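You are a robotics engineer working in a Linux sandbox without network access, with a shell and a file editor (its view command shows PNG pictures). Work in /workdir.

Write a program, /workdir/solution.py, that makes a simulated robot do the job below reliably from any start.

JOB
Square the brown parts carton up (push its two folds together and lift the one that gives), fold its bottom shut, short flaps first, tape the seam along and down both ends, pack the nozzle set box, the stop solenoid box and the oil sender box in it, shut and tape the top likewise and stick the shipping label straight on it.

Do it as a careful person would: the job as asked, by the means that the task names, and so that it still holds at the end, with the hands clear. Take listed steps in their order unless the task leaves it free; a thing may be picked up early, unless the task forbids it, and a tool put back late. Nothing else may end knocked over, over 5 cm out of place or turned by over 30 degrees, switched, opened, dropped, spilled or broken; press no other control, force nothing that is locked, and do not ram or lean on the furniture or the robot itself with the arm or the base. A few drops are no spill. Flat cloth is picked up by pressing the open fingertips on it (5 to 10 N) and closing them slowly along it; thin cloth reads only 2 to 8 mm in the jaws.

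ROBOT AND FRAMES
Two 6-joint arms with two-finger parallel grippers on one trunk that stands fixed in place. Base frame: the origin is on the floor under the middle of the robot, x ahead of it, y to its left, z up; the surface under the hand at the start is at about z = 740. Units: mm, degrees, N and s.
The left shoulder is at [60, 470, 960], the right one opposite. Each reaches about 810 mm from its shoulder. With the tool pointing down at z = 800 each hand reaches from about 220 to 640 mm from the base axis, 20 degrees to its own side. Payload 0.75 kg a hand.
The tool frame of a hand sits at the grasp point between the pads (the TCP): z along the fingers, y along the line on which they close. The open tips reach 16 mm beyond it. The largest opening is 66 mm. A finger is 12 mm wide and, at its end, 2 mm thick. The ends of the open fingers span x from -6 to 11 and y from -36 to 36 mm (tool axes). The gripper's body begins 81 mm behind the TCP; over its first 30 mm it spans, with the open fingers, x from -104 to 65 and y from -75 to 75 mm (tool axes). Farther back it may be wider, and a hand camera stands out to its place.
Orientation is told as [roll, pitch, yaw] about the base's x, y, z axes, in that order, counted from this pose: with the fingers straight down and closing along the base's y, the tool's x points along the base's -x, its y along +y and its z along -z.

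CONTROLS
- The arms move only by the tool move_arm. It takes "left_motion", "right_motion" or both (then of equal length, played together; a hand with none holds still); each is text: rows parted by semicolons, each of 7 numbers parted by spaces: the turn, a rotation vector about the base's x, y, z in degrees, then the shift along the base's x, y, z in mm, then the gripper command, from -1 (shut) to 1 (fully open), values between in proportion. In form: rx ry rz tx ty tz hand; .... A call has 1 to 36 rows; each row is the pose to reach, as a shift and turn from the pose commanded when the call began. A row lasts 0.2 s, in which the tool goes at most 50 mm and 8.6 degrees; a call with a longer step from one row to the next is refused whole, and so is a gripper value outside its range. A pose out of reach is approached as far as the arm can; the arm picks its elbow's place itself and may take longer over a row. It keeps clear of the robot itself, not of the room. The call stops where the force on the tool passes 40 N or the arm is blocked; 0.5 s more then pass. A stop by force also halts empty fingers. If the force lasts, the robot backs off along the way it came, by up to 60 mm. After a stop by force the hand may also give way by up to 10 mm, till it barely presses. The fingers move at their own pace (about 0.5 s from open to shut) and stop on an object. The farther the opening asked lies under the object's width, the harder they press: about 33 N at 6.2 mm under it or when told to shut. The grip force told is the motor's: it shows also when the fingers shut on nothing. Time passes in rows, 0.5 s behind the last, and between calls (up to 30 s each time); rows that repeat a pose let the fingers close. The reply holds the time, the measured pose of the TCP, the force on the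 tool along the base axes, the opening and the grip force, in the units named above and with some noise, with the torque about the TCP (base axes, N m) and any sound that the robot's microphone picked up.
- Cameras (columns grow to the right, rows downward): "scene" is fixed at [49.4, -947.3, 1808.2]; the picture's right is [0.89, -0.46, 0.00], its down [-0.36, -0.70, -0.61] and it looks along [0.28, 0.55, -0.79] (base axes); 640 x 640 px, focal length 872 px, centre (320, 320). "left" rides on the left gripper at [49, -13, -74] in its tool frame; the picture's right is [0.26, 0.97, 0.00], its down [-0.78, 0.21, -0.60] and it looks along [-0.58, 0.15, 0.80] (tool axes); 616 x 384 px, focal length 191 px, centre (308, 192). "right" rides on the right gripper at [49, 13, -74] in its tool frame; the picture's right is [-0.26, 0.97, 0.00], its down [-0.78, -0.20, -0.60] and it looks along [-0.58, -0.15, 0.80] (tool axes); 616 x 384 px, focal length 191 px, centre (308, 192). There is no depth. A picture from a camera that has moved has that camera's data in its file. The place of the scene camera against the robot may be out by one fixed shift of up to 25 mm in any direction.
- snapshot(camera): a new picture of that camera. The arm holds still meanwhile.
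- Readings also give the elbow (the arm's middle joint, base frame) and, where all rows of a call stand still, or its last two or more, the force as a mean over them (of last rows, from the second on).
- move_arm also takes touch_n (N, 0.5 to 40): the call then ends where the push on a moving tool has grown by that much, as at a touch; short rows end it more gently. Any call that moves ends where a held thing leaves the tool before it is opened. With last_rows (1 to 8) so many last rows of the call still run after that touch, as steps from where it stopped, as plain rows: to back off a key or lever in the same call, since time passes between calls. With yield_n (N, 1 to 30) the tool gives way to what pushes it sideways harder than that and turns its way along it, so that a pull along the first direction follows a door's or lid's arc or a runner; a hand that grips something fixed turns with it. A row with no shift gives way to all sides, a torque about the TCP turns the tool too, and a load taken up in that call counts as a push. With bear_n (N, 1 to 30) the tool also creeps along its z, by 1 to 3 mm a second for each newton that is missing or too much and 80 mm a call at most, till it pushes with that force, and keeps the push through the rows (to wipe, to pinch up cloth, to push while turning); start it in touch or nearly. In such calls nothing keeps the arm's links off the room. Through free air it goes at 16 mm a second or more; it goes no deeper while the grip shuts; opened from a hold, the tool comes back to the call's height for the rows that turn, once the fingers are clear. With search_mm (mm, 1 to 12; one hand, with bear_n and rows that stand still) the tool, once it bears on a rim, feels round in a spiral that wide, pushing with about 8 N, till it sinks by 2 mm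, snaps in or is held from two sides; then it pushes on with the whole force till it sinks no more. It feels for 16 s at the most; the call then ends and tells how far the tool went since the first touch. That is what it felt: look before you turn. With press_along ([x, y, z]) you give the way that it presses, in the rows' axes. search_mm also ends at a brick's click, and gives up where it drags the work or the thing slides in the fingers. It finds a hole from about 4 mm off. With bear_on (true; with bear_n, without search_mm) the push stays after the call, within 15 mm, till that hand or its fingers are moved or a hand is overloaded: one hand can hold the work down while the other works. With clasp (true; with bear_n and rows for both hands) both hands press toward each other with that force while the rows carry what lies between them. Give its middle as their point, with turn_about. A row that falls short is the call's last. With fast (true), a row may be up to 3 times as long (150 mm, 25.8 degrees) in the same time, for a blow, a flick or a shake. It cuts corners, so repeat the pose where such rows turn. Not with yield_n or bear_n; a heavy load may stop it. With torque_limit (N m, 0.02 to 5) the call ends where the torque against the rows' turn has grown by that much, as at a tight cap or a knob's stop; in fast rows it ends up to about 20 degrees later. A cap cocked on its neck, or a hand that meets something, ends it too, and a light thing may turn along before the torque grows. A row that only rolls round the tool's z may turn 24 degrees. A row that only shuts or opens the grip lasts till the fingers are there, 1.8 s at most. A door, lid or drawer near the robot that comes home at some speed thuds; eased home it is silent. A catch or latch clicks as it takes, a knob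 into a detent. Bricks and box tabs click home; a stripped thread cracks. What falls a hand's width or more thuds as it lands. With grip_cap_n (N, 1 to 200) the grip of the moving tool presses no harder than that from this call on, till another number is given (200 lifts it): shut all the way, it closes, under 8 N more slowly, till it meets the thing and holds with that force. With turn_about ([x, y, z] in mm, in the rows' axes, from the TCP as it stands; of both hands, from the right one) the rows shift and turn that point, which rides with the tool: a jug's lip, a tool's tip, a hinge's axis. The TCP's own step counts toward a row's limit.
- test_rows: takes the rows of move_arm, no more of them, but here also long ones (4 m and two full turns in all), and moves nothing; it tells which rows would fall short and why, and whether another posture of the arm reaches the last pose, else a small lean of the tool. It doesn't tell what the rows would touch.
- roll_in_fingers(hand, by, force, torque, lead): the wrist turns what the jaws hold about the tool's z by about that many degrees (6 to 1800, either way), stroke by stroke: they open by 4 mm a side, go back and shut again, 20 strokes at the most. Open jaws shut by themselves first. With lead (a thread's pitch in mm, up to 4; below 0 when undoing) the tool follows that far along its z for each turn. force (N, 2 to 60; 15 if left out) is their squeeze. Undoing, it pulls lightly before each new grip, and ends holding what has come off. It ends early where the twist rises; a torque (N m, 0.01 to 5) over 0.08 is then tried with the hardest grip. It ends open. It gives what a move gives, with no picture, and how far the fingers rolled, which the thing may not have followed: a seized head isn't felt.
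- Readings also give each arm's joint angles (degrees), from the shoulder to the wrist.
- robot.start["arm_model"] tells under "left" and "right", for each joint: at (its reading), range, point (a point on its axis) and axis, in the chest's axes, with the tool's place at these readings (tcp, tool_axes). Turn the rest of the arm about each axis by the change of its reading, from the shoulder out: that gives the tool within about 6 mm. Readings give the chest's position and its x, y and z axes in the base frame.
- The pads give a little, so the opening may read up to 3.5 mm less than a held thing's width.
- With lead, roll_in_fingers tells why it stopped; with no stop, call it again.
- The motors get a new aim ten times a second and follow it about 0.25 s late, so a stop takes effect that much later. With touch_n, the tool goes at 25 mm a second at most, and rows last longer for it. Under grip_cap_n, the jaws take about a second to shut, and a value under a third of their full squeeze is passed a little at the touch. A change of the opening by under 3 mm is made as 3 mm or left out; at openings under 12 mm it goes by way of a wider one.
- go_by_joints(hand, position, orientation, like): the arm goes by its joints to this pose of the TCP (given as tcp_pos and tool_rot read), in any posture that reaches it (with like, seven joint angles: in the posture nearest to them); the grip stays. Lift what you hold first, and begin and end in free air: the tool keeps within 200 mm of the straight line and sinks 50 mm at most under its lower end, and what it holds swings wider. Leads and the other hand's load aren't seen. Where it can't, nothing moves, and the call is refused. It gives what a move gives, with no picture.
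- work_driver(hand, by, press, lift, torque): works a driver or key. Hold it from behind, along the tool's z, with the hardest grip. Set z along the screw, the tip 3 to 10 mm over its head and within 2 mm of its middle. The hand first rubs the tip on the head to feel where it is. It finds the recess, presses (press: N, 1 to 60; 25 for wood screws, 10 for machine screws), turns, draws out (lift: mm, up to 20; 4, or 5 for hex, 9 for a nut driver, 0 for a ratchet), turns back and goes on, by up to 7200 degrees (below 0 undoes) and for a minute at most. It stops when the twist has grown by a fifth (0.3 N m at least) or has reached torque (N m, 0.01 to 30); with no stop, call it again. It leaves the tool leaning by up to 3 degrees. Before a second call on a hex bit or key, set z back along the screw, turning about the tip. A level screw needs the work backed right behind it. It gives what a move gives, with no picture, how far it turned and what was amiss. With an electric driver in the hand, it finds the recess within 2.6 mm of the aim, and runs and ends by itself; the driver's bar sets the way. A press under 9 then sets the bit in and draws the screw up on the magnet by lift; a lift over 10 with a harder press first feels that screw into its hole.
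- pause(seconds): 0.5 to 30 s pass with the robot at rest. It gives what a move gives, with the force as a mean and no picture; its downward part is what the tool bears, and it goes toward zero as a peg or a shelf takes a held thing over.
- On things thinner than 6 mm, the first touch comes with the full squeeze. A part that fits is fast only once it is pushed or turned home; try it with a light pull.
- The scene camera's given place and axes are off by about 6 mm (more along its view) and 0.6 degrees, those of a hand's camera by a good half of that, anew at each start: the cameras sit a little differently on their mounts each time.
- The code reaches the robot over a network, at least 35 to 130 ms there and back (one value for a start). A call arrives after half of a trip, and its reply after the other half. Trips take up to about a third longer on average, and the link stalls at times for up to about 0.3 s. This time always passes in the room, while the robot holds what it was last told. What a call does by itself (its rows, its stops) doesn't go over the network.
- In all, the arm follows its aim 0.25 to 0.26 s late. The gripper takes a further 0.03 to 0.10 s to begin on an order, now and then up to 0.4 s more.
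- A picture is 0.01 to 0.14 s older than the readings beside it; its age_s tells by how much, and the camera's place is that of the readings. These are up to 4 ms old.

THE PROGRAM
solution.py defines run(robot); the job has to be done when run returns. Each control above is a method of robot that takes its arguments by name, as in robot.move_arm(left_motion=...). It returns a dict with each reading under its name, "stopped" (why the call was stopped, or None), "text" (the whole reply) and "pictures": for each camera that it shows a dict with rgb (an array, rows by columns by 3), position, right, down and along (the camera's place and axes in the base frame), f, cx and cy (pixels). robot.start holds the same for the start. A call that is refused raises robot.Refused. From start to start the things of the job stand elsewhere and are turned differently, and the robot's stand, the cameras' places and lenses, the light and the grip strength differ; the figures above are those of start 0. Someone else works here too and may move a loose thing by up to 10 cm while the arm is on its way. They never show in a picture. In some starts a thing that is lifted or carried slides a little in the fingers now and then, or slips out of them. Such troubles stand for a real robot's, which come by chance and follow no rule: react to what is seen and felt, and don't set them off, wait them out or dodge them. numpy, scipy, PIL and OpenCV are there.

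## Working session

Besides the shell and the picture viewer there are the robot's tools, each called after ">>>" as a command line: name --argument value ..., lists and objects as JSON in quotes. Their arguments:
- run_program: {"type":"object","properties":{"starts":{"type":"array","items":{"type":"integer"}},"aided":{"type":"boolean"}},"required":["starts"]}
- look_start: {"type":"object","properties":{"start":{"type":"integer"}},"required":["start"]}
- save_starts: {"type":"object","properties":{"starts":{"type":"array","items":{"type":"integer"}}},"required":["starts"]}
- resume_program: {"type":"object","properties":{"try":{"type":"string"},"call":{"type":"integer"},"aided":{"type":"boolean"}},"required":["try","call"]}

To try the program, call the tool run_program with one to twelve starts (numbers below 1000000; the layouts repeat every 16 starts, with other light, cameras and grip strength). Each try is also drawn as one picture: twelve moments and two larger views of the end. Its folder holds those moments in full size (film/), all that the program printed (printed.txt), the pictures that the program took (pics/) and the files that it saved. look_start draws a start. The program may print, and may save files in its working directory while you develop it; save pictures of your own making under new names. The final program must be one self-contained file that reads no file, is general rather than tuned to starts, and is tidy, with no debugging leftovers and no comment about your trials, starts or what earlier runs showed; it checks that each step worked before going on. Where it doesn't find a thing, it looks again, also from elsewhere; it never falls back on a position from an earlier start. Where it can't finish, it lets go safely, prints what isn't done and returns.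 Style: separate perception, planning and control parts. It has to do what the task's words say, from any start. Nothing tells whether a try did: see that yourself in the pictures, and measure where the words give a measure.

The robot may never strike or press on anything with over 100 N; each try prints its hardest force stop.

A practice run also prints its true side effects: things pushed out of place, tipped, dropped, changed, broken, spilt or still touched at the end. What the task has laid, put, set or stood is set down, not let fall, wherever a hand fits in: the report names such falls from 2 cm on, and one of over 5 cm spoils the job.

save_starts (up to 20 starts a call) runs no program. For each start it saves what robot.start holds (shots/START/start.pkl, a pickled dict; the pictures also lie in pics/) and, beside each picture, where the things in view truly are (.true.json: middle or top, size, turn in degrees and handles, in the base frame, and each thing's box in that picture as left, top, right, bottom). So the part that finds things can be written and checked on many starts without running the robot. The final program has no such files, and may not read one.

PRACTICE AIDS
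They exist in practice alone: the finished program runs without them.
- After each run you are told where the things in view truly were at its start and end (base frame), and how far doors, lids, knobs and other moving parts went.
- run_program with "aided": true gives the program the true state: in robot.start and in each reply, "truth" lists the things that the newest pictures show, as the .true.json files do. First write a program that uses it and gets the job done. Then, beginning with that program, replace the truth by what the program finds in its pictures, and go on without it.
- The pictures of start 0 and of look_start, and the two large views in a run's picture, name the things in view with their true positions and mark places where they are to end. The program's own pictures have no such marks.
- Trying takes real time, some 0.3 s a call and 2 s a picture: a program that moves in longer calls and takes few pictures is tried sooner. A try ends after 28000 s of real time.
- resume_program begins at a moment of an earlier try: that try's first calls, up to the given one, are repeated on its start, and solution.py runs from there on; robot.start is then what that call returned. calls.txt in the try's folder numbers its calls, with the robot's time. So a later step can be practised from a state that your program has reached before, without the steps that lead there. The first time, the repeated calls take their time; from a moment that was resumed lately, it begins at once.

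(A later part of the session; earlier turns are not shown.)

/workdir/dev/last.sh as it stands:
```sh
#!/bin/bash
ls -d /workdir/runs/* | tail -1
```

```bash
cd /workdir; cat src/ctl.py src/dev.py dev/fake.py dev/stubs.py dev/vis.py dev/mk.sh dev/log.sh dev/lb.py dev/tp.py
```

```text
# ======================================================================================
# Control
# ======================================================================================

ROWS_PER_CALL, ROW_SHIFT, ROW_TURN = 36, 49.0, 8.4


def between(a, b, share):
    """The pose that lies a share of the way from pose a to pose b."""
    return a[0] + (b[0] - a[0]) * share, from_rotvec(rotvec(b[1] @ a[1].T) * share) @ a[1]


def steps_needed(a, b, shift, angle):
    return max(1, math.ceil(norm(b[0] - a[0]) / shift), math.ceil(norm(rotvec(b[1] @ a[1].T)) / angle))


class Arm:
    """One arm: what it reads, where it is meant to be, and the command that brings it there."""

    def __init__(self, name, reply):
        self.name, self.offsets = name, np.zeros(6)
        self.read(reply)
        self.opening = min(FULL_OPENING, self.width)
        self.lead = vec(0, 0.1, 0.1, 0, 0, 0)
        self.rebase()

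    def read(self, reply):
        R = from_rpy(reply[self.name + "_tool_rot"])
        self.told = vec(*reply[self.name + "_tcp_pos"]) + TIP * R[:, 2], R
        self.force = vec(*reply[self.name + "_ft_force"])
        self.width = reply[self.name + "_gripper_width"]
        angles = reply[self.name + "_joint angles"]
        self.joints = nearest_joints(self.name, *self.told, vec(*angles[:2], *angles[3:])) + self.offsets
        self.p, self.R = forward_kinematics(self.name, self.joints)

    def correct(self, offsets):
        """From now on, poses are true ones: the joints stand by `offsets` off their readings."""
        self.joints, self.offsets = self.joints + offsets - self.offsets, offsets
        self.p, self.R = forward_kinematics(self.name, self.joints)
        self.rebase()

    def command_for(self, q, lead):
        sag, trail = joint_give(q)
        return forward_kinematics(self.name, q - self.offsets - sag + trail * lead)

    def rebase(self):
        """In free air: takes the pose as read for the goal, and infers the command from it."""
        self.goal, self.goal_joints = (self.p, self.R), self.joints
        self.command = self.command_for(self.joints, self.lead)

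    def halted(self):
        """After a stop the robot commands the pose at which it stands."""
        sag, trail = joint_give(self.joints)
        self.lead = np.clip(sag / trail, -1, 1)
        self.goal, self.goal_joints = (self.p, self.R), self.joints
        self.command = self.told

    def aim(self, pose):
        """The command for the next goal: each joint is led by as much as friction holds it back."""
        q = nearest_joints(self.name, *pose, self.goal_joints)
        self.lead = np.clip(self.lead + (q - self.goal_joints) / 0.12, -1, 1)
        self.goal, self.goal_joints = pose, q
        return self.command_for(q, self.lead)

    def lag(self):
        return self.goal[0] - self.p


class Rig:
    """Both arms and the cameras. A waypoint is (position, orientation, opening); None keeps a part."""

    def __init__(self, robot):
        self.robot, self.reply = robot, robot.start
        self.arms = {name: Arm(name, robot.start) for name in HANDS}
        self.left, self.right = self.arms["left"], self.arms["right"]

    def take(self, reply):
        self.reply = reply
        for arm in self.arms.values():
            arm.read(reply)

    def shoot(self, *cameras):
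        arms = {name: (arm.joints - arm.offsets, arm.width) for name, arm in self.arms.items()}
        return [Shot(camera, self.robot.snapshot(camera=camera)["pictures"][camera], arms) for camera in cameras]

    def move(self, left=None, right=None, step=40.0, swing=7.0, dwell=0, free=False, **options):
        """Straight moves through waypoints, `step` mm and `swing` degrees a row. False if stopped."""
        routes = {name: route if isinstance(route, list) else [route]
                  for name, route in (("left", left), ("right", right)) if route is not None}
        last = {name: (*self.arms[name].goal, self.arms[name].opening) for name in routes}
        paths = {name: [] for name in routes}
        for i in range(max(map(len, routes.values()))):
            ends = {}
            for name, route in routes.items():
                given = (*route[min(i, len(route) - 1)], None, None)
                ends[name] = tuple(old if new is None else new for new, old in zip(given, last[name]))
            n = max(steps_needed(last[name], ends[name], step, swing) for name in routes)
            for name, end in ends.items():
                paths[name] += [(*between(last[name], end, k / n), end[2]) for k in range(1, n + 1)]
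            last = ends
        return self.follow({name: path + path[-1:] * dwell for name, path in paths.items()}, free, **options)

    def travel(self, left=None, right=None):
        """A move through free air in which every joint turns evenly."""
        ends = {name: end for name, end in (("left", left), ("right", right)) if end is not None}
        lines, n = {}, 1
        for name, end in ends.items():
            first = self.arms[name].goal_joints
            lines[name] = first, easy_joints(name, end[0], end[1]) - first
            poses = [forward_kinematics(name, first + lines[name][1] * k / 12) for k in range(13)]
            n = max(n, *(steps_needed(a, b, 44 / 12, 7.6 / 12) for a, b in zip(poses, poses[1:])))
        return self.follow({name: [(*forward_kinematics(name, first + change * k / n), ends[name][2])
                                   for k in range(1, n + 1)] for name, (first, change) in lines.items()}, True)

    def settle(self, tolerance=1.5, **poses):
        """In free air: corrects until the hands read the given poses."""
        for _ in range(4):
            if all(norm(self.arms[name].p - pose[0]) < tolerance for name, pose in poses.items()):
                return
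            self.move(free=True, **poses)

    def press(self, hand, pose, way, lag, most=25.0):
        """Moves through a pose and on along a way till the hand trails by `lag`. Gives how far on that was."""
        depth = lag
        while self.move(step=4, dwell=1, **{hand: (pose[0] + depth * way, *pose[1:])}) and depth < most:
            missing = lag - self.arms[hand].lag() @ way
            if missing < 1.5:
                break
            depth += min(missing, lag)
        return depth

    def follow(self, paths, free, **options):
        """Plays rows of poses. Only a stop for something that left the fingers is passed over."""
        while any(paths.values()):
            rows, owners = {name: [] for name in paths}, []
            last = {name: self.arms[name].command for name in paths}
            for i in range(len(next(iter(paths.values())))):
                aims = {name: self.arms[name].aim(path[i][:2]) for name, path in paths.items()}
                n = max(steps_needed(last[name], aims[name], ROW_SHIFT, ROW_TURN) for name in paths)
                for name, aim in aims.items():
                    rows[name] += [(*between(last[name], aim, k / n), paths[name][i][2]) for k in range(1, n + 1)]
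                last, owners = aims, owners + [i] * n
            played = len(owners)
            for first in range(0, len(owners), ROWS_PER_CALL):
                if not self.send({name: part[first:first + ROWS_PER_CALL] for name, part in rows.items()}, options):
                    slip = re.search(r"row (\d+).*left the tool", self.reply["stopped"] or "")
                    if not slip:
                        return False
                    played = min(played, first + int(slip[1]))
                    break
            paths = {name: path[owners[played - 1] + 1:] for name, path in paths.items()}
        if free:
            for name in paths:
                self.arms[name].rebase()
        return True

    def send(self, rows, options):
        motions = {}
        for name, part in rows.items():
            p0, R0 = self.arms[name].command
            motions[name + "_motion"] = ";".join(
                " ".join("%.3f" % v for v in (*rotvec(R @ R0.T), *(p - p0 - TIP * (R - R0)[:, 2]),
                                              2 * opening / FULL_OPENING - 1)) for p, R, opening in part)
        self.take(self.robot.move_arm(**motions, **options))
        done = not self.reply["stopped"] and "out of reach" not in self.reply["text"]
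        for name, part in rows.items():
            arm = self.arms[name]
            arm.command, arm.opening = part[-1][:2], part[-1][2]
            if not done:
                arm.halted()
        return done


# ---- dev only
import pickle, time
np.set_printoptions(precision=1,suppress=True,linewidth=150)
_LOG=open('log.txt','w')
def log(*a):
    _LOG.write(' '.join(str(x) for x in a)+'\n'); _LOG.flush()
def fm(v,k=0): return ','.join('%.*f'%(k,x) for x in v)
_N=[0]; TRUTH={}; _SHOTS=open('shots.pkl','wb')
_send0=Rig.send
def _send(s,rows,options):
    ok=_send0(s,rows,options); _N[0]+=1
    if not ok: log('  STOP#%d'%_N[0],str(s.reply['stopped'])[:70],[l[:160] for l in s.reply['text'].split('\n') if 'out of reach' in l])
    snd=[l for l in s.reply['text'].split('\n') if 'sound' in l.lower() or 'heard' in l.lower()]
    if snd: log('  SND#%d'%_N[0],snd)
    return ok
Rig.send=_send
_aim0=Arm.aim; _W={}
def _aim(s,pose):
    c=_aim0(s,pose); q=s.goal_joints-s.offsets; sl=reach_left(s.name,*pose)
    if (sl<6 or (q<JOINT_RANGE[:,0]+1).any() or (q>JOINT_RANGE[:,1]-1).any()) and _W.get(s.name)!=_N[0]:
        _W[s.name]=_N[0]; log('  IKWARN#%d'%_N[0],s.name,q.round(),round(sl))
    return c
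Arm.aim=_aim
def _shoot(s,*cams):
    arms={n:(a.joints-a.offsets,a.width) for n,a in s.arms.items()}; out=[]
    for c in cams:
        rep=s.robot.snapshot(camera=c); _N[0]+=1; d=rep['pictures'][c]; out.append(Shot(c,d,arms))
        T={t['name'].replace('brown parts ',''):t for t in rep.get('truth',[])}
        for t in T.values(): t['n']=_N[0]
        TRUTH.update(T)
        pickle.dump((_N[0],c,{**d,'rgb':cv2.imencode('.png',d['rgb'])[1]},arms,T),_SHOTS); _SHOTS.flush()
    return out
Rig.shoot=_shoot
def show(r,tag='',hands='lr'):
    o='#%d %s'%(_N[0],tag)
    for a in r.arms.values():
        if a.name[0] in hands: o+=' |%s p%s e%s F%s w%.0f'%(a.name[0],fm(a.p),fm(-a.lag()),fm(a.force),a.width)
    log(o)
def truth(r,cam='scene'):
    if cam: r.shoot(cam)
    return {k:t for k,t in TRUTH.items() if t['n']>=_N[0]-(0 if cam else 2)}
def state(r,cam='scene',watch=('carton',)):
    T=truth(r,cam); o=[]
    for n,t in T.items():
        if 'now' in t and ('flap' in n and abs(t['now'])>2 or 'left wall' in n): o.append('%s=%.0f'%(''.join(w[0] for w in n.split()[1:]),t['now']))
    for n in watch:
        if n in T: o.append('%s(%d,%d,%d)y%dt%d'%(n.split()[-1].upper(),*T[n]['centre'],T[n]['yaw'],T[n]['tilt']))
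    log('    ',' '.join(sorted(o))); return T

def _dbg(s,tag='',cam='scene'):
    show(s.rig,tag); state(s.rig,cam)
Worker.dbg=_dbg
def _wrap(cls,name,after=None):
    f=getattr(cls,name)
    def g(s,*a,**k):
        r=f(s,*a,**k); log('#%d'%_N[0],name,*[x for x in a if isinstance(x,(str,Hold))],'->',r,after(s,*a) if after else ''); return r
    setattr(cls,name,g)
TN={CARTON:'carton',GUN:'blue tape gun',LABEL:'shipping label'}
def perr(s,name,*a):
    t=TRUTH.get(TN.get(name,name)); p=s.poses.get(name)
    if t is None or p is None: return str(p)
    return '%s err %s,%.0f'%(fm(p),fm(p[:2]-t['centre'][:2]),wrap(p[2]-t['yaw']-90*(name==LABEL),180))
_wrap(Worker,'locate',perr); _wrap(Worker,'still_there',perr)
_wrap(Worker,'survey',lambda s:' | '.join(n[:3]+' '+perr(s,n) for n in s.poses))
_wrap(Job,'take_box',lambda s,n,h:'w%.0f'%s.rig.arms[h.hand].width)
import sys, types
_M=sys.modules['sol']=types.ModuleType('sol')
for _k,_c in list(globals().items()):
    if isinstance(_c,type) and _c.__module__==__name__: _c.__module__='sol'; setattr(_M,_k,_c)
def true_carton(s):
    n=max(t['n'] for t in TRUTH.values()); T={k:t for k,t in TRUTH.items() if t['n']>=n-2}
    W={k.split()[1]:vec(*t['centre']) for k,t in T.items() if k.endswith('wall')}
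    if 'carton' in T: W['front']=vec(*T['carton']['centre'])
    o=''
    if 'front' in W and 'back' in W: o='%s,%.0f'%(fm(((W['front']+W['back'])/2)[:2]),wrap(heading(W['front']-W['back'])+90,180))
    elif 'left' in W and 'right' in W: o='%s,%.0f'%(fm(((W['left']+W['right'])/2)[:2]),wrap(heading(W['left']-W['right']),180))
    side='bottom' if s.top>900 else 'top'
    return o+' '+' '.join(sorted('%s=%.0f'%(k.split()[1][0],t['now']) for k,t in T.items() if side+' flap' in k or k.endswith('left wall')))
_wrap(Job,'see_carton',lambda s:'carton %s true %s'%(fm(s.mouth),true_carton(s)))
def gun_err(s):
    g=TRUTH.get('blue tape gun')
    if not g or 'handles' not in g: return
    a=s.right; G=a.R@s.gun.axes; o=a.p+a.R@(s.gun.roller-s.gun.axes@GUN_ROLLER); c=vec(*g['centre']); d=vec(*g['handles'][0])-c; m=s.frame()
    log('  gun err centre',fm((o-c)@m.R,1),'handle',fm((o+G@vec(-93,-17.5,0)-c-d)@m.R,1),'age',_N[0]-g['n'])
def roll_dbg(s,step):
    m=s.frame(); a=s.right; T=truth(s.rig); g=T.get('blue tape gun'); o=''
    if g and 'handles' in g:
        c=m.local(vec(*g['centre'])); d=m.local(vec(*g['handles'][0]))-c
        lean=math.degrees(math.atan2(d[0],d[2]))+10.66; side=math.degrees(math.asin(d[1]/94.6))
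        G=turn(X,-side)@np.column_stack([-Z,X,-Y])@turn(Z,-lean); o='true %s lean %.0f side %.0f'%(fm(c+G@GUN_ROLLER),lean,side)
    log('#%d'%_N[0],fm(step),'read',fm(m.local(a.p+a.R@s.gun.roller)),o,'F',fm(a.force@m.R),'C',fm(m.local(vec(*T['carton']['centre']))) if 'carton' in T else '')
def box_dbg(s):
    m=s.frame(); log('  boxes',*['%s(%s)y%dt%d'%(n[:4],fm(m.local(vec(*TRUTH[n]['centre']))),wrap(TRUTH[n]['yaw']-m.yaw-90,180),TRUTH[n]['tilt']) for n in BOXES if n in TRUTH and n not in s.poses])
def drive(robot,resume=None,last=99,hook=None,only=None):
    import traceback
    job=Job(robot); first=0
    if resume:
        run,first=resume; d=pickle.load(open('/workdir/runs/%s/ck%d.pkl'%(run,first),'rb'))
        _N[0]=d.pop('_N'); job.__dict__.update(d); job.rig.robot=robot; job.rig.reply=robot.start
    if hook: hook(job)
    steps=job.steps()
    if only: steps=(steps*3)[:first]+[(f.__name__,functools.partial(f,job)) for f in only]
    for i in range(first,len(steps)+1):
        job.rig.robot=None; rep=job.rig.reply; job.rig.reply=None
        pickle.dump({**job.__dict__,'_N':_N[0]},open('ck%d.pkl'%i,'wb')); job.rig.robot=robot; job.rig.reply=rep
        log('== ck%d @%d t=%s'%(i,_N[0],rep.get('t')),steps[i][0] if i<len(steps) else 'END')
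        if i>last or i==len(steps): break
        try: steps[i][1]()
        except Unfinished as e: log('UNFINISHED',e); break
        except Exception: log(traceback.format_exc()[-900:]); break
    return job
"""Kinematic dry run of solution.py with perception stubbed: catches crashes and poses out of range."""
import sys,os,json,tempfile,numpy as np
os.chdir(tempfile.mkdtemp())
src=open('/workdir/solution.py').read(); G={'__name__':'solx'}; exec(compile(src,'solution.py','exec'),G); globals().update({k:v for k,v in G.items() if not k.startswith('__')})
LAY=json.load(open('/workdir/dev/lay.json'))
def lay(k):
    L=LAY[str(k)]; return {CARTON:vec(*L['carton']),GUN:vec(*L['blue tape gun']),LABEL:vec(*L['shipping label'])+(0,0,90),**{n:vec(*L[n]) for n in BOXES}}
class Fake:
    class Refused(Exception): pass
    def __init__(s):
        s.c={'left':(vec(354,17,1027),TOOL_DOWN),'right':(vec(435,-392,988),TOOL_DOWN)}; s.w={'left':66,'right':66}; s.t=0; s.q={h:inverse_kinematics(h,s.c[h][0]+16*s.c[h][1][:,2],s.c[h][1]) for h in HANDS}; s.a={h:s.q[h]+joint_give(s.q[h])[0] for h in HANDS}; s.start=s.rep()
    def rep(s):
        r={'stopped':None,'text':'','t':round(s.t),'pictures':{}}
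        for h in HANDS:
            q=s.a[h]; p,R=forward_kinematics(h,q)
            r.update({h+'_tcp_pos':p-16*R[:,2],h+'_tool_rot':Rotation.from_matrix(R@TOOL_DOWN).as_euler('xyz',degrees=True),h+'_ft_force':[0,0,0],h+'_gripper_width':s.w[h],h+'_joint angles':[*q[:2],0,*q[2:]]})
        return r
    def move_arm(s,left_motion=None,right_motion=None,**o):
        for h,m in (('left',left_motion),('right',right_motion)):
            if not m: continue
            rows=np.array([[float(x) for x in r.split()] for r in m.split(';')]); p0,R0=s.c[h]; assert len(rows)<=36
            for r in rows:
                s.c[h]=p0+r[3:6],from_rotvec(r[:3])@R0; s.q[h]=nearest_joints(h,s.c[h][0]+16*s.c[h][1][:,2],s.c[h][1],s.q[h])
                sag,tr=joint_give(s.q[h]); s.a[h]=np.clip(s.a[h],s.q[h]+sag-tr,s.q[h]+sag+tr)
            s.w[h]=(rows[-1,6]+1)*33
        s.t+=0.2*len(rows)+.5; return s.rep()
    def pause(s,seconds): return s.rep()
exec(open('/workdir/dev/stubs.py').read())
for k in [int(a) for a in sys.argv[1:]] or range(16):
    LAYOUT=k; G['_LOG']=open('log.txt','w'); G['_N'][0]=0; drive(Fake())
    L=open('log.txt').read().split('\n'); bad=[l.strip() for l in L if not l.startswith(('==','#','tube','carton','tipped','  boxes')) and l.strip()]
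    bad=[re.sub(r'np.float64|Hold|hand=.left., |offset=[\d.]+|flip=|pitch=|roll=|hold | set| box|\.0\b','',re.sub(r' +',' ',re.sub(r'(\.\d)\d+',r'\1',l))) for l in bad]
    print(k,[l for l in L if l.startswith('==')][-1],'takes',sum('take_box' in l for l in L),*bad[:9],sep=' | ')
def _survey(s): s.poses=lay(LAYOUT)
Worker.survey=_survey
Worker.still_there=lambda s,*a:True
Worker.dbg=lambda s,*a,**k:None
Worker.pictures=lambda s,*c:[]
Job.holds_box=lambda s,*a:True
_loc=Worker.locate
Worker.locate=lambda s,n:s.hop(**side_views(vec(*s.poses[n][:2],TABLE)))
G['find_tube']=lambda p,g:g[-1]
G['find_standing_carton']=lambda p,t,g:g
G['true_carton']=lambda s:''
G['show']=lambda *a,**k:None

class _F:
    def __init__(s,m,g,*a,**k): s.values=np.array(g,float); s.sigma=s.values*0; s.matched=s.seen=[100]; s.agreement=1
G['Fit']=_F
G['roll_dbg']=lambda *a:None
G['find_held_gun']=lambda p:np.zeros(6)
G['find_tipped_carton']=lambda p,g:g
import pickle,json,glob,sys,time,os
for _n in ('geo','things','see','plan'): exec(compile(open('/workdir/src/%s.py'%_n).read(),_n+'.py','exec'))
np.set_printoptions(precision=1,suppress=True,linewidth=170)
def load(run):
    out=[]
    with open(f'/workdir/runs/{run}/shots.pkl','rb') as f:
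        while True:
            try: n,c,d,arms,T=pickle.load(f)
            except EOFError: return out
            d['rgb']=cv2.imdecode(d['rgb'],1); s=Shot(c,d,arms); s.n=n; s.T=T; out.append(s)
def alltruth(S):
    T={}
    for s in S: T.update(s.T)
    return T
def draw(P,parts,err=None,scale=1,hid=True,im=None,col=None):
    if im is None:
        im=cv2.resize(P.rgb[:,:,::-1].clip(0,255).astype(np.uint8),None,fx=scale,fy=scale,interpolation=cv2.INTER_CUBIC)
        if hid:
            cs,_=cv2.findContours(P.hidden,cv2.RETR_LIST,cv2.CHAIN_APPROX_SIMPLE); cv2.drawContours(im,[(c*scale).astype(np.int32) for c in cs],-1,(255,0,255),1)
    if parts:
        a,b,bl,pts,nr,cols=outline_samples(P,parts,err,3)
        for c in set(cols):
            k=cols==c; off,seen=edge_offsets(P,c,pts[k],nr[k],3)
            for p,o,s in zip(pts[k],off,seen):
                if np.abs(p).max()<3000: cv2.circle(im,tuple(pixel((p+.5)*scale-.5).tolist()),10,col or ((0,255,0) if abs(o)<2.5 else (0,0,255) if s else (255,128,0)),-1,cv2.LINE_AA,4)
    return im
def tile(ims,cols,out='/tmp/m.png',scale=1):
    h=max(i.shape[0] for i in ims); w=max(i.shape[1] for i in ims)
    ims=[np.pad(i,((0,h-i.shape[0]),(0,w-i.shape[1]),(0,0))) for i in ims]
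    while len(ims)%cols: ims.append(ims[0]*0)
    im=np.vstack([np.hstack(ims[i:i+cols]) for i in range(0,len(ims),cols)])
    cv2.imwrite(out,cv2.resize(im,None,fx=scale,fy=scale,interpolation=cv2.INTER_AREA))
pv=lambda t:vec(*t['centre'][:2],t['yaw'])
def ck(run,i):
    import types
    exec(compile(open('/workdir/src/ctl.py').read(),'ctl.py','exec'),globals())
    M=sys.modules['sol']=types.ModuleType('sol')
    for k,c in list(globals().items()):
        if isinstance(c,type): setattr(M,k,c)
    return types.SimpleNamespace(**pickle.load(open(f'/workdir/runs/{run}/ck{i}.pkl','rb')))
#!/bin/bash
# build an experiment: stdin is appended to the libs
cd /workdir; cat src/geo.py src/things.py src/see.py src/plan.py src/ctl.py $(ls src/job.py 2>/dev/null) src/dev.py "$@" - > solution.py; python3 -m py_compile solution.py
#!/bin/bash
D=${1:-$(/workdir/dev/last.sh)}; awk '/^     /{sub(/^ +/," ");printf "%s",$0;next}{printf "\n%s",$0}END{print ""}' $D/log.txt
def label_grip(pose, back=0.0, lift=0.0, along=0.0, opening=30.0, tilt=8.0):
    f=on_bench(pose,LABEL_LEVEL)
    R=tool_axes(-f.y*cos(tilt)-Z*sin(tilt),Z*cos(tilt)-f.y*sin(tilt))
    if R[:,0]@f.x>0: R=R@turn(Z,180)
    R=turn(Z,15)@R
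    return f.at(-43+along,11,lift)-back*R[:,2],R,opening
def ldbg(s,tag,*cams):
    show(s.rig,tag,'l'); s.rig.shoot(*(cams or ('right',)))
    t=TRUTH.get('shipping label'); f=TRUTH.get('label feeder'); log('     label',fm(t['centre']),t['yaw'],t['tilt'],t['foot_top_z'],'feeder',fm(f['centre']),f['yaw'],f['tilt'])
def ldbg(s,tag,*cams):
    show(s.rig,tag); s.rig.shoot(*(cams or ('scene',)))
    t=TRUTH.get('shipping label'); m=s.frame(); log('     label',fm(m.local(vec(*t['centre']))),wrap(t['yaw']+90-m.yaw),t['tilt'],t['foot_top_z'],'C',fm(m.local(vec(*TRUTH['carton']['centre']))))
def label_presser(mouth,along,height,opening=50):
    return mouth.at(along,35,height),facing(mouth.yaw+90,20),opening
def fine(s,*steps,n=4,**o):
    """roll in small calls, logging sounds with the true roller place"""
    for st in steps:
        a=np.array(s.last,float); b=np.array(st,float); k=max(1,math.ceil(max(norm((b-a)[:2])/n,abs(b[2]-a[2])/4)))
        for i in range(1,k+1):
            c=a+(b-a)*i/k; s.rig.move(right=s.gun.rolling(s.frame(),*c),step=5,swing=5,**o)
            snd=re.findall('heard: (.*)',s.rig.reply['text'])
            if snd or i==k: roll_dbg(s,c)
        s.last=st
def hold_top(s):
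    mouth, move = s.frame(), s.rig.move
    s.rig.travel(left=seam_holder(mouth, -30, 85)); move(left=seam_holder(mouth, -30, 50), free=True); move(left=seam_holder(mouth, -30, 5), step=8)
    s.rig.press("left", seam_holder(mouth, -30, 0), -Z, 14)
```

```bash
cd /workdir; ls runs | tail -22; ls runs/098*; for r in 097 098; do f=$(ls runs/${r}*/solution.py 2>/dev/null); [ -n "$f" ] && sed -n '/^def label_grip/,$p' $f; done; dev/log.sh runs/098_start2 | cut -c1-220
```

```text
077_start2
078_start2
079_start2
080_start2
081_start2
082_start2
083_start2
084_start2
085_start2
086_start2
087_start2
088_start2
089_start2
090_start2
091_start2
092_start2
093_start2
094_start2
095_start2
096_start2
097_start2
098_start2
calls.txt
ck25.pkl
ck26.pkl
ck27.pkl
film
film.png
log.txt
pics
printed.txt
shots.pkl
solution.py
def label_grip(pose, back=0.0, lift=0.0, along=0.0, opening=30.0, tilt=8.0):
    f=on_bench(pose,LABEL_LEVEL)
    R=tool_axes(-f.y*cos(tilt)-Z*sin(tilt),Z*cos(tilt)-f.y*sin(tilt))
    if R[:,0]@f.x>0: R=R@turn(Z,180)
    R=turn(Z,15)@R
    return f.at(-43+along,11,lift)-back*R[:,2],R,opening
def ldbg(s,tag,*cams):
    show(s.rig,tag,'l'); s.rig.shoot(*(cams or ('right',)))
    t=TRUTH.get('shipping label'); f=TRUTH.get('label feeder'); log('     label',fm(t['centre']),t['yaw'],t['tilt'],t['foot_top_z'],'feeder',fm(f['centre']),f['yaw'],f['tilt'])
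def ldbg(s,tag,*cams):
    show(s.rig,tag); s.rig.shoot(*(cams or ('scene',)))
    t=TRUTH.get('shipping label'); m=s.frame(); log('     label',fm(m.local(vec(*t['centre']))),wrap(t['yaw']+90-m.yaw),t['tilt'],t['foot_top_z'],'C',fm(m.local(vec(*TRUTH['carton']['centre']))))
def label_presser(mouth,along,height,opening=50):
    return mouth.at(along,35,height),facing(mouth.yaw+90,20),opening
def lay(s):
    P=s.poses[LABEL]; move=s.rig.move; m=s.frame(); T=vec(*m.at(0,35)[:2],m.yaw); H=UPRIGHT_TOP-LABEL_LEVEL
    move(left=label_grip(P,0,110,0,0),step=15,free=True)
    s.rig.travel(left=label_grip(T,0,H+70,0,0),right=viewpoint('right',m.at(0,35,0),m.yaw+90,50,260))
    s.rig.settle(left=label_grip(T,0,H+40,3,0)); ldbg(s,'over','right','scene')
    for h,a in ((25,3),(15,1),(5,0),(1,0)):
        move(left=label_grip(T,0,H+h,a,0),step=3,dwell=1); ldbg(s,'h%d'%h,'right')
def stick(s):
    move=s.rig.move; m=s.frame(); T=vec(*m.at(0,35)[:2],m.yaw); H=UPRIGHT_TOP-LABEL_LEVEL
    s.rig.travel(right=label_presser(m,19,60)); move(right=label_presser(m,19,10),free=True)
    s.rig.press('right',label_presser(m,19,0),-Z,7); ldbg(s,'pressed','scene','left')
    move(left=label_grip(T,0,H+8,0,10),dwell=3); ldbg(s,'opened','scene','left')
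    for b in (12,24,50):
        move(left=label_grip(T,b,H+8-0.14*b,0,10),step=4); ldbg(s,'back%d'%b,'scene','left')
    move(right=label_presser(m,19,30),free=True)
    s.hop(right=viewpoint('right',m.at(0,35,0),m.yaw+90,50,260)); ldbg(s,'free','right')
    s.rig.travel(right=label_presser(m,6,60))
    for e in (6,-6,-19):
        move(right=label_presser(m,e,10),free=True); s.rig.press('right',label_presser(m,e,0),-Z,7);move(right=label_presser(m,e,10),free=True)
    s.hop(right=viewpoint('right',m.at(0,35,0),m.yaw+90,50,260)); ldbg(s,'done','right')
def run(robot): drive(robot,resume=('096_start2',25),only=[lay,stick])
def label_grip(pose, back=0.0, lift=0.0, along=0.0, opening=30.0, tilt=8.0):
    f=on_bench(pose,LABEL_LEVEL)
    R=tool_axes(-f.y*cos(tilt)-Z*sin(tilt),Z*cos(tilt)-f.y*sin(tilt))
    if R[:,0]@f.x>0: R=R@turn(Z,180)
    R=turn(Z,15)@R
    return f.at(-43+along,11,lift)-back*R[:,2],R,opening
def ldbg(s,tag,*cams):
    show(s.rig,tag,'l'); s.rig.shoot(*(cams or ('right',)))
    t=TRUTH.get('shipping label'); f=TRUTH.get('label feeder'); log('     label',fm(t['centre']),t['yaw'],t['tilt'],t['foot_top_z'],'feeder',fm(f['centre']),f['yaw'],f['tilt'])
def ldbg(s,tag,*cams):
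    show(s.rig,tag); s.rig.shoot(*(cams or ('scene',)))
    t=TRUTH.get('shipping label'); m=s.frame(); log('     label',fm(m.local(vec(*t['centre']))),wrap(t['yaw']+90-m.yaw),t['tilt'],t['foot_top_z'],'C',fm(m.local(vec(*TRUTH['carton']['centre']))))
def label_presser(mouth,along,height,opening=50):
    return mouth.at(along,35,height),facing(mouth.yaw+90,20),opening
def lay(s):
    P=s.poses[LABEL]; move=s.rig.move; m=s.frame(); T=vec(*m.at(0,35)[:2],m.yaw); H=UPRIGHT_TOP-LABEL_LEVEL
    move(left=label_grip(P,0,110,0,0),step=15,free=True)
    s.rig.travel(left=label_grip(T,0,H+70,0,0),right=viewpoint('right',m.at(0,35,0),m.yaw+90,50,260))
    s.rig.settle(left=label_grip(T,0,H+40,3,0)); ldbg(s,'over','right','scene')
    for h,a in ((25,3),(15,1),(5,0),(1,0)):
        move(left=label_grip(T,0,H+h,a,0),step=3,dwell=1); ldbg(s,'h%d'%h,'right')
def stick(s):
    move=s.rig.move; m=s.frame(); T=vec(*m.at(0,35)[:2],m.yaw); H=UPRIGHT_TOP-LABEL_LEVEL
    s.rig.travel(right=label_presser(m,19,60)); move(right=label_presser(m,19,10),free=True)
    s.rig.press('right',label_presser(m,19,0),-Z,7); ldbg(s,'pressed','scene','left')
    move(left=label_grip(T,0,H+8,0,10),dwell=3); ldbg(s,'opened','scene','left')
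    for b in (12,24,50):
        move(left=label_grip(T,b,H+8-0.14*b,0,10),step=4); ldbg(s,'back%d'%b,'scene','left')
    move(right=label_presser(m,19,30),free=True)
    s.hop(right=viewpoint('right',m.at(0,35,0),m.yaw+90,50,260)); ldbg(s,'free','right')
    s.rig.travel(right=label_presser(m,6,60))
    for e in (6,-6,-19):
        move(right=label_presser(m,e,10),free=True); s.rig.press('right',label_presser(m,e,0),-Z,7);move(right=label_presser(m,e,10),free=True)
    s.hop(right=viewpoint('right',m.at(0,35,0),m.yaw+90,50,260)); ldbg(s,'done','right')
def run(robot): drive(robot,resume=('096_start2',25),only=[lay,stick])

== ck25 @491 t=676.9 lay
#497 over |l p344,-16,886 e-0,-0,-0 F-3,3,3 w0 |r p329,-162,947 e-0,-1,0 F4,3,-2 w66 label 2,31,30 -0.3412611599536035 15 [861.0, 888.0] C -3,67,-52
#500 h25 |l p342,-17,869 e0,-1,-1 F-2,2,2 w0 |r p328,-162,947 e-1,-1,0 F2,3,-1 w66 label 1,29,14 -0.3412611599536035 15 [844.0, 871.0] C -3,67,-52
#502 h15 |l p341,-17,861 e1,-2,2 F-0,-0,2 w0 |r p328,-162,947 e-1,-2,0 F2,3,-1 w66 label 1,29,10 -0.3412611599536035 11 [844.0, 863.0] C -3,67,-52
#504 h5 |l p340,-16,857 e2,-2,7 F-4,7,9 w0 |r p328,-162,947 e-1,-2,0 F2,3,-2 w66 label 0,29,6 -0.3412611599536035 9 [844.0, 858.0] C -2,66,-52
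#506 h1 |l p341,-17,857 e2,-3,11 F-4,9,12 w0 |r p328,-162,947 e-1,-2,0 F2,3,-0 w66 label 0,28,6 -0.3412611599536035 9 [844.0, 858.0] C -2,66,-52
== ck26 @507 t=690.4 stick
#510 pressed |l p342,-17,856 e3,-3,11 F-4,7,11 w0 |r p394,-43,851 e1,3,14 F-4,-6,20 w50 label 1,29,8 -1.3412611599536035 20 [844.0, 859.0] C -2,65,-52
#513 opened |l p342,-15,860 e3,-1,8 F6,-3,2 w10 |r p394,-43,848 e1,4,11 F-2,-1,14 w50 label 2,31,8 -0.3412611599536035 0 [844.0, 859.0] C -2,65,-52
#516 back12 |l p338,-4,857 e-2,-1,5 F4,-4,-1 w10 |r p394,-43,848 e1,4,11 F-2,-1,14 w50 label 2,30,6 -0.3412611599536035 0 [844.0, 855.0] C -2,65,-52
#519 back24 |l p338,8,853 e-3,-1,1 F3,-4,-2 w10 |r p394,-43,848 e1,4,11 F-2,-2,14 w50 label 2,30,6 -0.3412611599536035 0 [844.0, 855.0] C -2,65,-52
#522 back50 |l p341,35,849 e-3,0,-4 F4,-3,-4 w10 |r p394,-43,848 e1,4,11 F-3,-2,16 w50 label 2,30,6 -0.3412611599536035 0 [844.0, 855.0] C -2,65,-52
#528 free |l p300,330,1014 e0,0,0 F2,-1,-2 w66 |r p329,-166,942 e-0,-0,-0 F1,2,3 w66 label 1,30,0 -0.3412611599536035 0 [844.0, 846.0] C -2,65,-52
#542 done |l p300,330,1016 e1,1,3 F2,-1,-1 w66 |r p329,-165,941 e-0,-0,-0 F1,1,3 w66 label 2,35,0 -0.3412611599536035 0 [845.0, 846.0] C -1,70,-52
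== ck27 @543 t=725.2 END
```

```bash
cd /workdir; cat runs/*/log.txt 2>/dev/null | grep -o "STOP#[0-9]* .*" | sed 's/STOP#[0-9]* //; s/[0-9.]\+/N/g' | cut -c1-110 | sort | uniq -c | sort -rn | head -20; grep -h "left the tool" runs/*/printed.txt runs/*/log.txt 2>/dev/null | head -5; cat dev/last.sh; cat dev/lastpics.py; for r in 089 091 093; do echo == $r; dev/log.sh runs/${r}_start2 | cut -c1-150 | tail -8; done
```

```text
     27 None ['right hand out of reach, approached as far as the arm can: row N (row N: joint N at its end (N is at th
     21 stopped in row N (right hand): the force on the tool passed its limit  []
      9 None ["right hand out of reach, approached as far as the arm can: row N (row N: the arm would meet the robot's
      5 stopped in row N (left hand): the force on the tool passed its limit a []
      5 None ['left hand out of reach, approached as far as the arm can: row N (row N: the arm is stretched; short by 
      4 None ['left hand out of reach, approached as far as the arm can: row N (row N: joint N, N at its end (N is at 
      4 None ['left hand out of reach, approached as far as the arm can: row N (row N: joint N at its end (N is at the
      4 None ["left hand out of reach, approached as far as the arm can: row N (row N: the arm would meet the robot's 
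      3 stopped in row N (left hand): the force on the tool passed its limit  []
      2 stopped in row N (right hand): the held thing left the tool; the comma []
      2 stopped in row N (left hand): the held thing left the tool; the comman []
      2 None ["right hand out of reach, approached as far as the arm can: row N (row N: the arm can't take that pose f
      1 stopped in row N (right hand): the force on the tool passed its limit []
      1 stopped in row N (left hand): the arm was blocked; the commanded pose []
      1 stopped in row N (left hand): the arm was blocked; the commanded pose  []
      1 stopped in row N (left hand): the arm was blocked (hand on the other a []
      1 None ['right hand out of reach, approached as far as the arm can: row N (row N: the arm is stretched; short by
  STOP stopped in row 4 (right hand): the held thing left the tool; the commanded  []
  STOP#18 stopped in row 3 (left hand): the held thing left the tool; the comman []
  STOP#30 stopped in row 3 (left hand): the held thing left the tool; the comman []
  STOP#84 stopped in row 3 (right hand): the held thing left the tool; the comma []
  STOP#90 stopped in row 5 (right hand): the held thing left the tool; the comma []
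#!/bin/bash
ls -d /workdir/runs/* | tail -1
import cv2,glob,sys,numpy as np,subprocess
d=sys.argv[2] if len(sys.argv)>2 and sys.argv[2]!='-' else subprocess.check_output('/workdir/dev/last.sh').decode().strip()
fs=sorted(glob.glob(d+'/pics/*.png'),key=lambda f:int(f.split('/')[-1].split('_')[0]))
pat=sys.argv[3] if len(sys.argv)>3 else ''
fs=[f for f in fs if any(p in f for p in pat.split(','))]
n=int(sys.argv[1]); fs=fs[-n:]; print([f.split('/')[-1] for f in fs])
ims=[cv2.imread(f) for f in fs]; ims=[cv2.resize(i,(384,384),interpolation=cv2.INTER_AREA) if i.shape[0]==640 else i for i in ims]
ims=[np.pad(i,((0,0),(0,616-i.shape[1]),(0,0))) for i in ims]
if len(ims)%2: ims.append(ims[0]*0)
cv2.imwrite('/tmp/m.png',np.vstack([np.hstack(ims[i:i+2]) for i in range(0,len(ims),2)]))
== 089
#346 ends |l p262,-57,936 e-0,-0,-0 F0,1,-2 w60 |r p465,-84,937 e-0,-0,-0 F-1,-1,-4 w60 CARTON(382,-8,792)y-21t90 btf=-62 fbf=90 ftf=-62 lbf=90 ltf=84
== ck18 @347 t=488.3 sides
#351 holding |l p416,81,844 e-0,-1,-2 F2,0,2 w50 |r p381,-108,839 e1,-1,2 F2,3,3 w50 CARTON(382,-8,792)y-21t90 btf=-62 fbf=90 ftf=-62 lbf=90 ltf=84 lw
#353 up |l p398,19,891 e5,1,0 F-4,8,-1 w50 |r p380,-108,837 e0,-2,1 F0,1,4 w50 CARTON(382,-8,792)y-21t90 btf=-62 fbf=90 ftf=-14 lbf=90 ltf=84 lw=88 rb
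#355 left |l p377,-39,841 e6,4,1 F1,4,5 w50 |r p380,-109,836 e-0,-3,-0 F-2,-1,2 w50 CARTON(366,-52,792)y-20t90 btf=-62 fbf=90 ftf=-5 lbf=90 ltf=84 lw=
#358 right |l p377,-41,841 e5,2,0 F2,6,8 w50 |r p352,-92,838 e-1,1,-3 F0,-3,2 w50 CARTON(365,-53,792)y-20t90 btf=-62 fbf=90 ftf=-6 lbf=90 ltf=89 lw=88
#365 see_carton -> None carton 345,-117,-19,65,46,-8,-48 true 342,-122,-18 b=-62 f=-8 l=84 l=88 r=82
== ck19 @365 t=523.8 gun
== 091
  SND#431 ['heard: rip']
  IKWARN#431 right [ 57.  -4. 131. 180.  30. -16.] 300
  STOP#432 None ['right hand out of reach, approached as far as the arm can: row 2 (row 2: joint 4 at its end (1 is at the shoulder); short by 11.0 mm
  SND#433 ['heard: snap']
#436 laid |l p297,329,1010 e-2,2,-0 F3,-2,-0 w66 |r p385,-536,754 e1,3,1 F-3,-2,7 w22 CARTON(383,-9,792)y-21t90 btf=90 ftf=90 ltf=90 lw=88 rtf=90
#442 still_there tape gun right -> True 411,-500,26 err 4,4,1
#447 see_carton -> None carton 362,-72,-21,85,84,108,85 true 359,-76,-20 b=90 f=90 l=88 l=90 r=90
== ck23 @447 t=624.7 END
== 093
#427 -135,-64,-22 read -135,1,-63 true -149,-7,-65 lean -18 side 1 F 2,-5,-4 C -1,66,-52
#429 -145,70,-30 read -145,-1,68 true -157,-6,65 lean -26 side 1 F -0,1,-7 C -1,66,-52
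== ck22 @430 t=613.9 put_gun_back
#438 laid |l p292,332,1010 e-2,3,-1 F1,-0,0 w66 |r p395,-540,757 e5,-3,1 F-4,1,-0 w22 CARTON(384,-9,792)y-21t90 btf=90 ftf=90 ltf=90 lw=88 rtf=90
#444 still_there tape gun right -> True 418,-507,23 err 4,4,-0
#449 see_carton -> None carton 363,-73,-21,84,83,108,84 true 360,-77,-19 b=90 f=90 l=88 l=90 r=90
== ck23 @449 t=641.6 far
== ck24 @458 t=649.3 END
```

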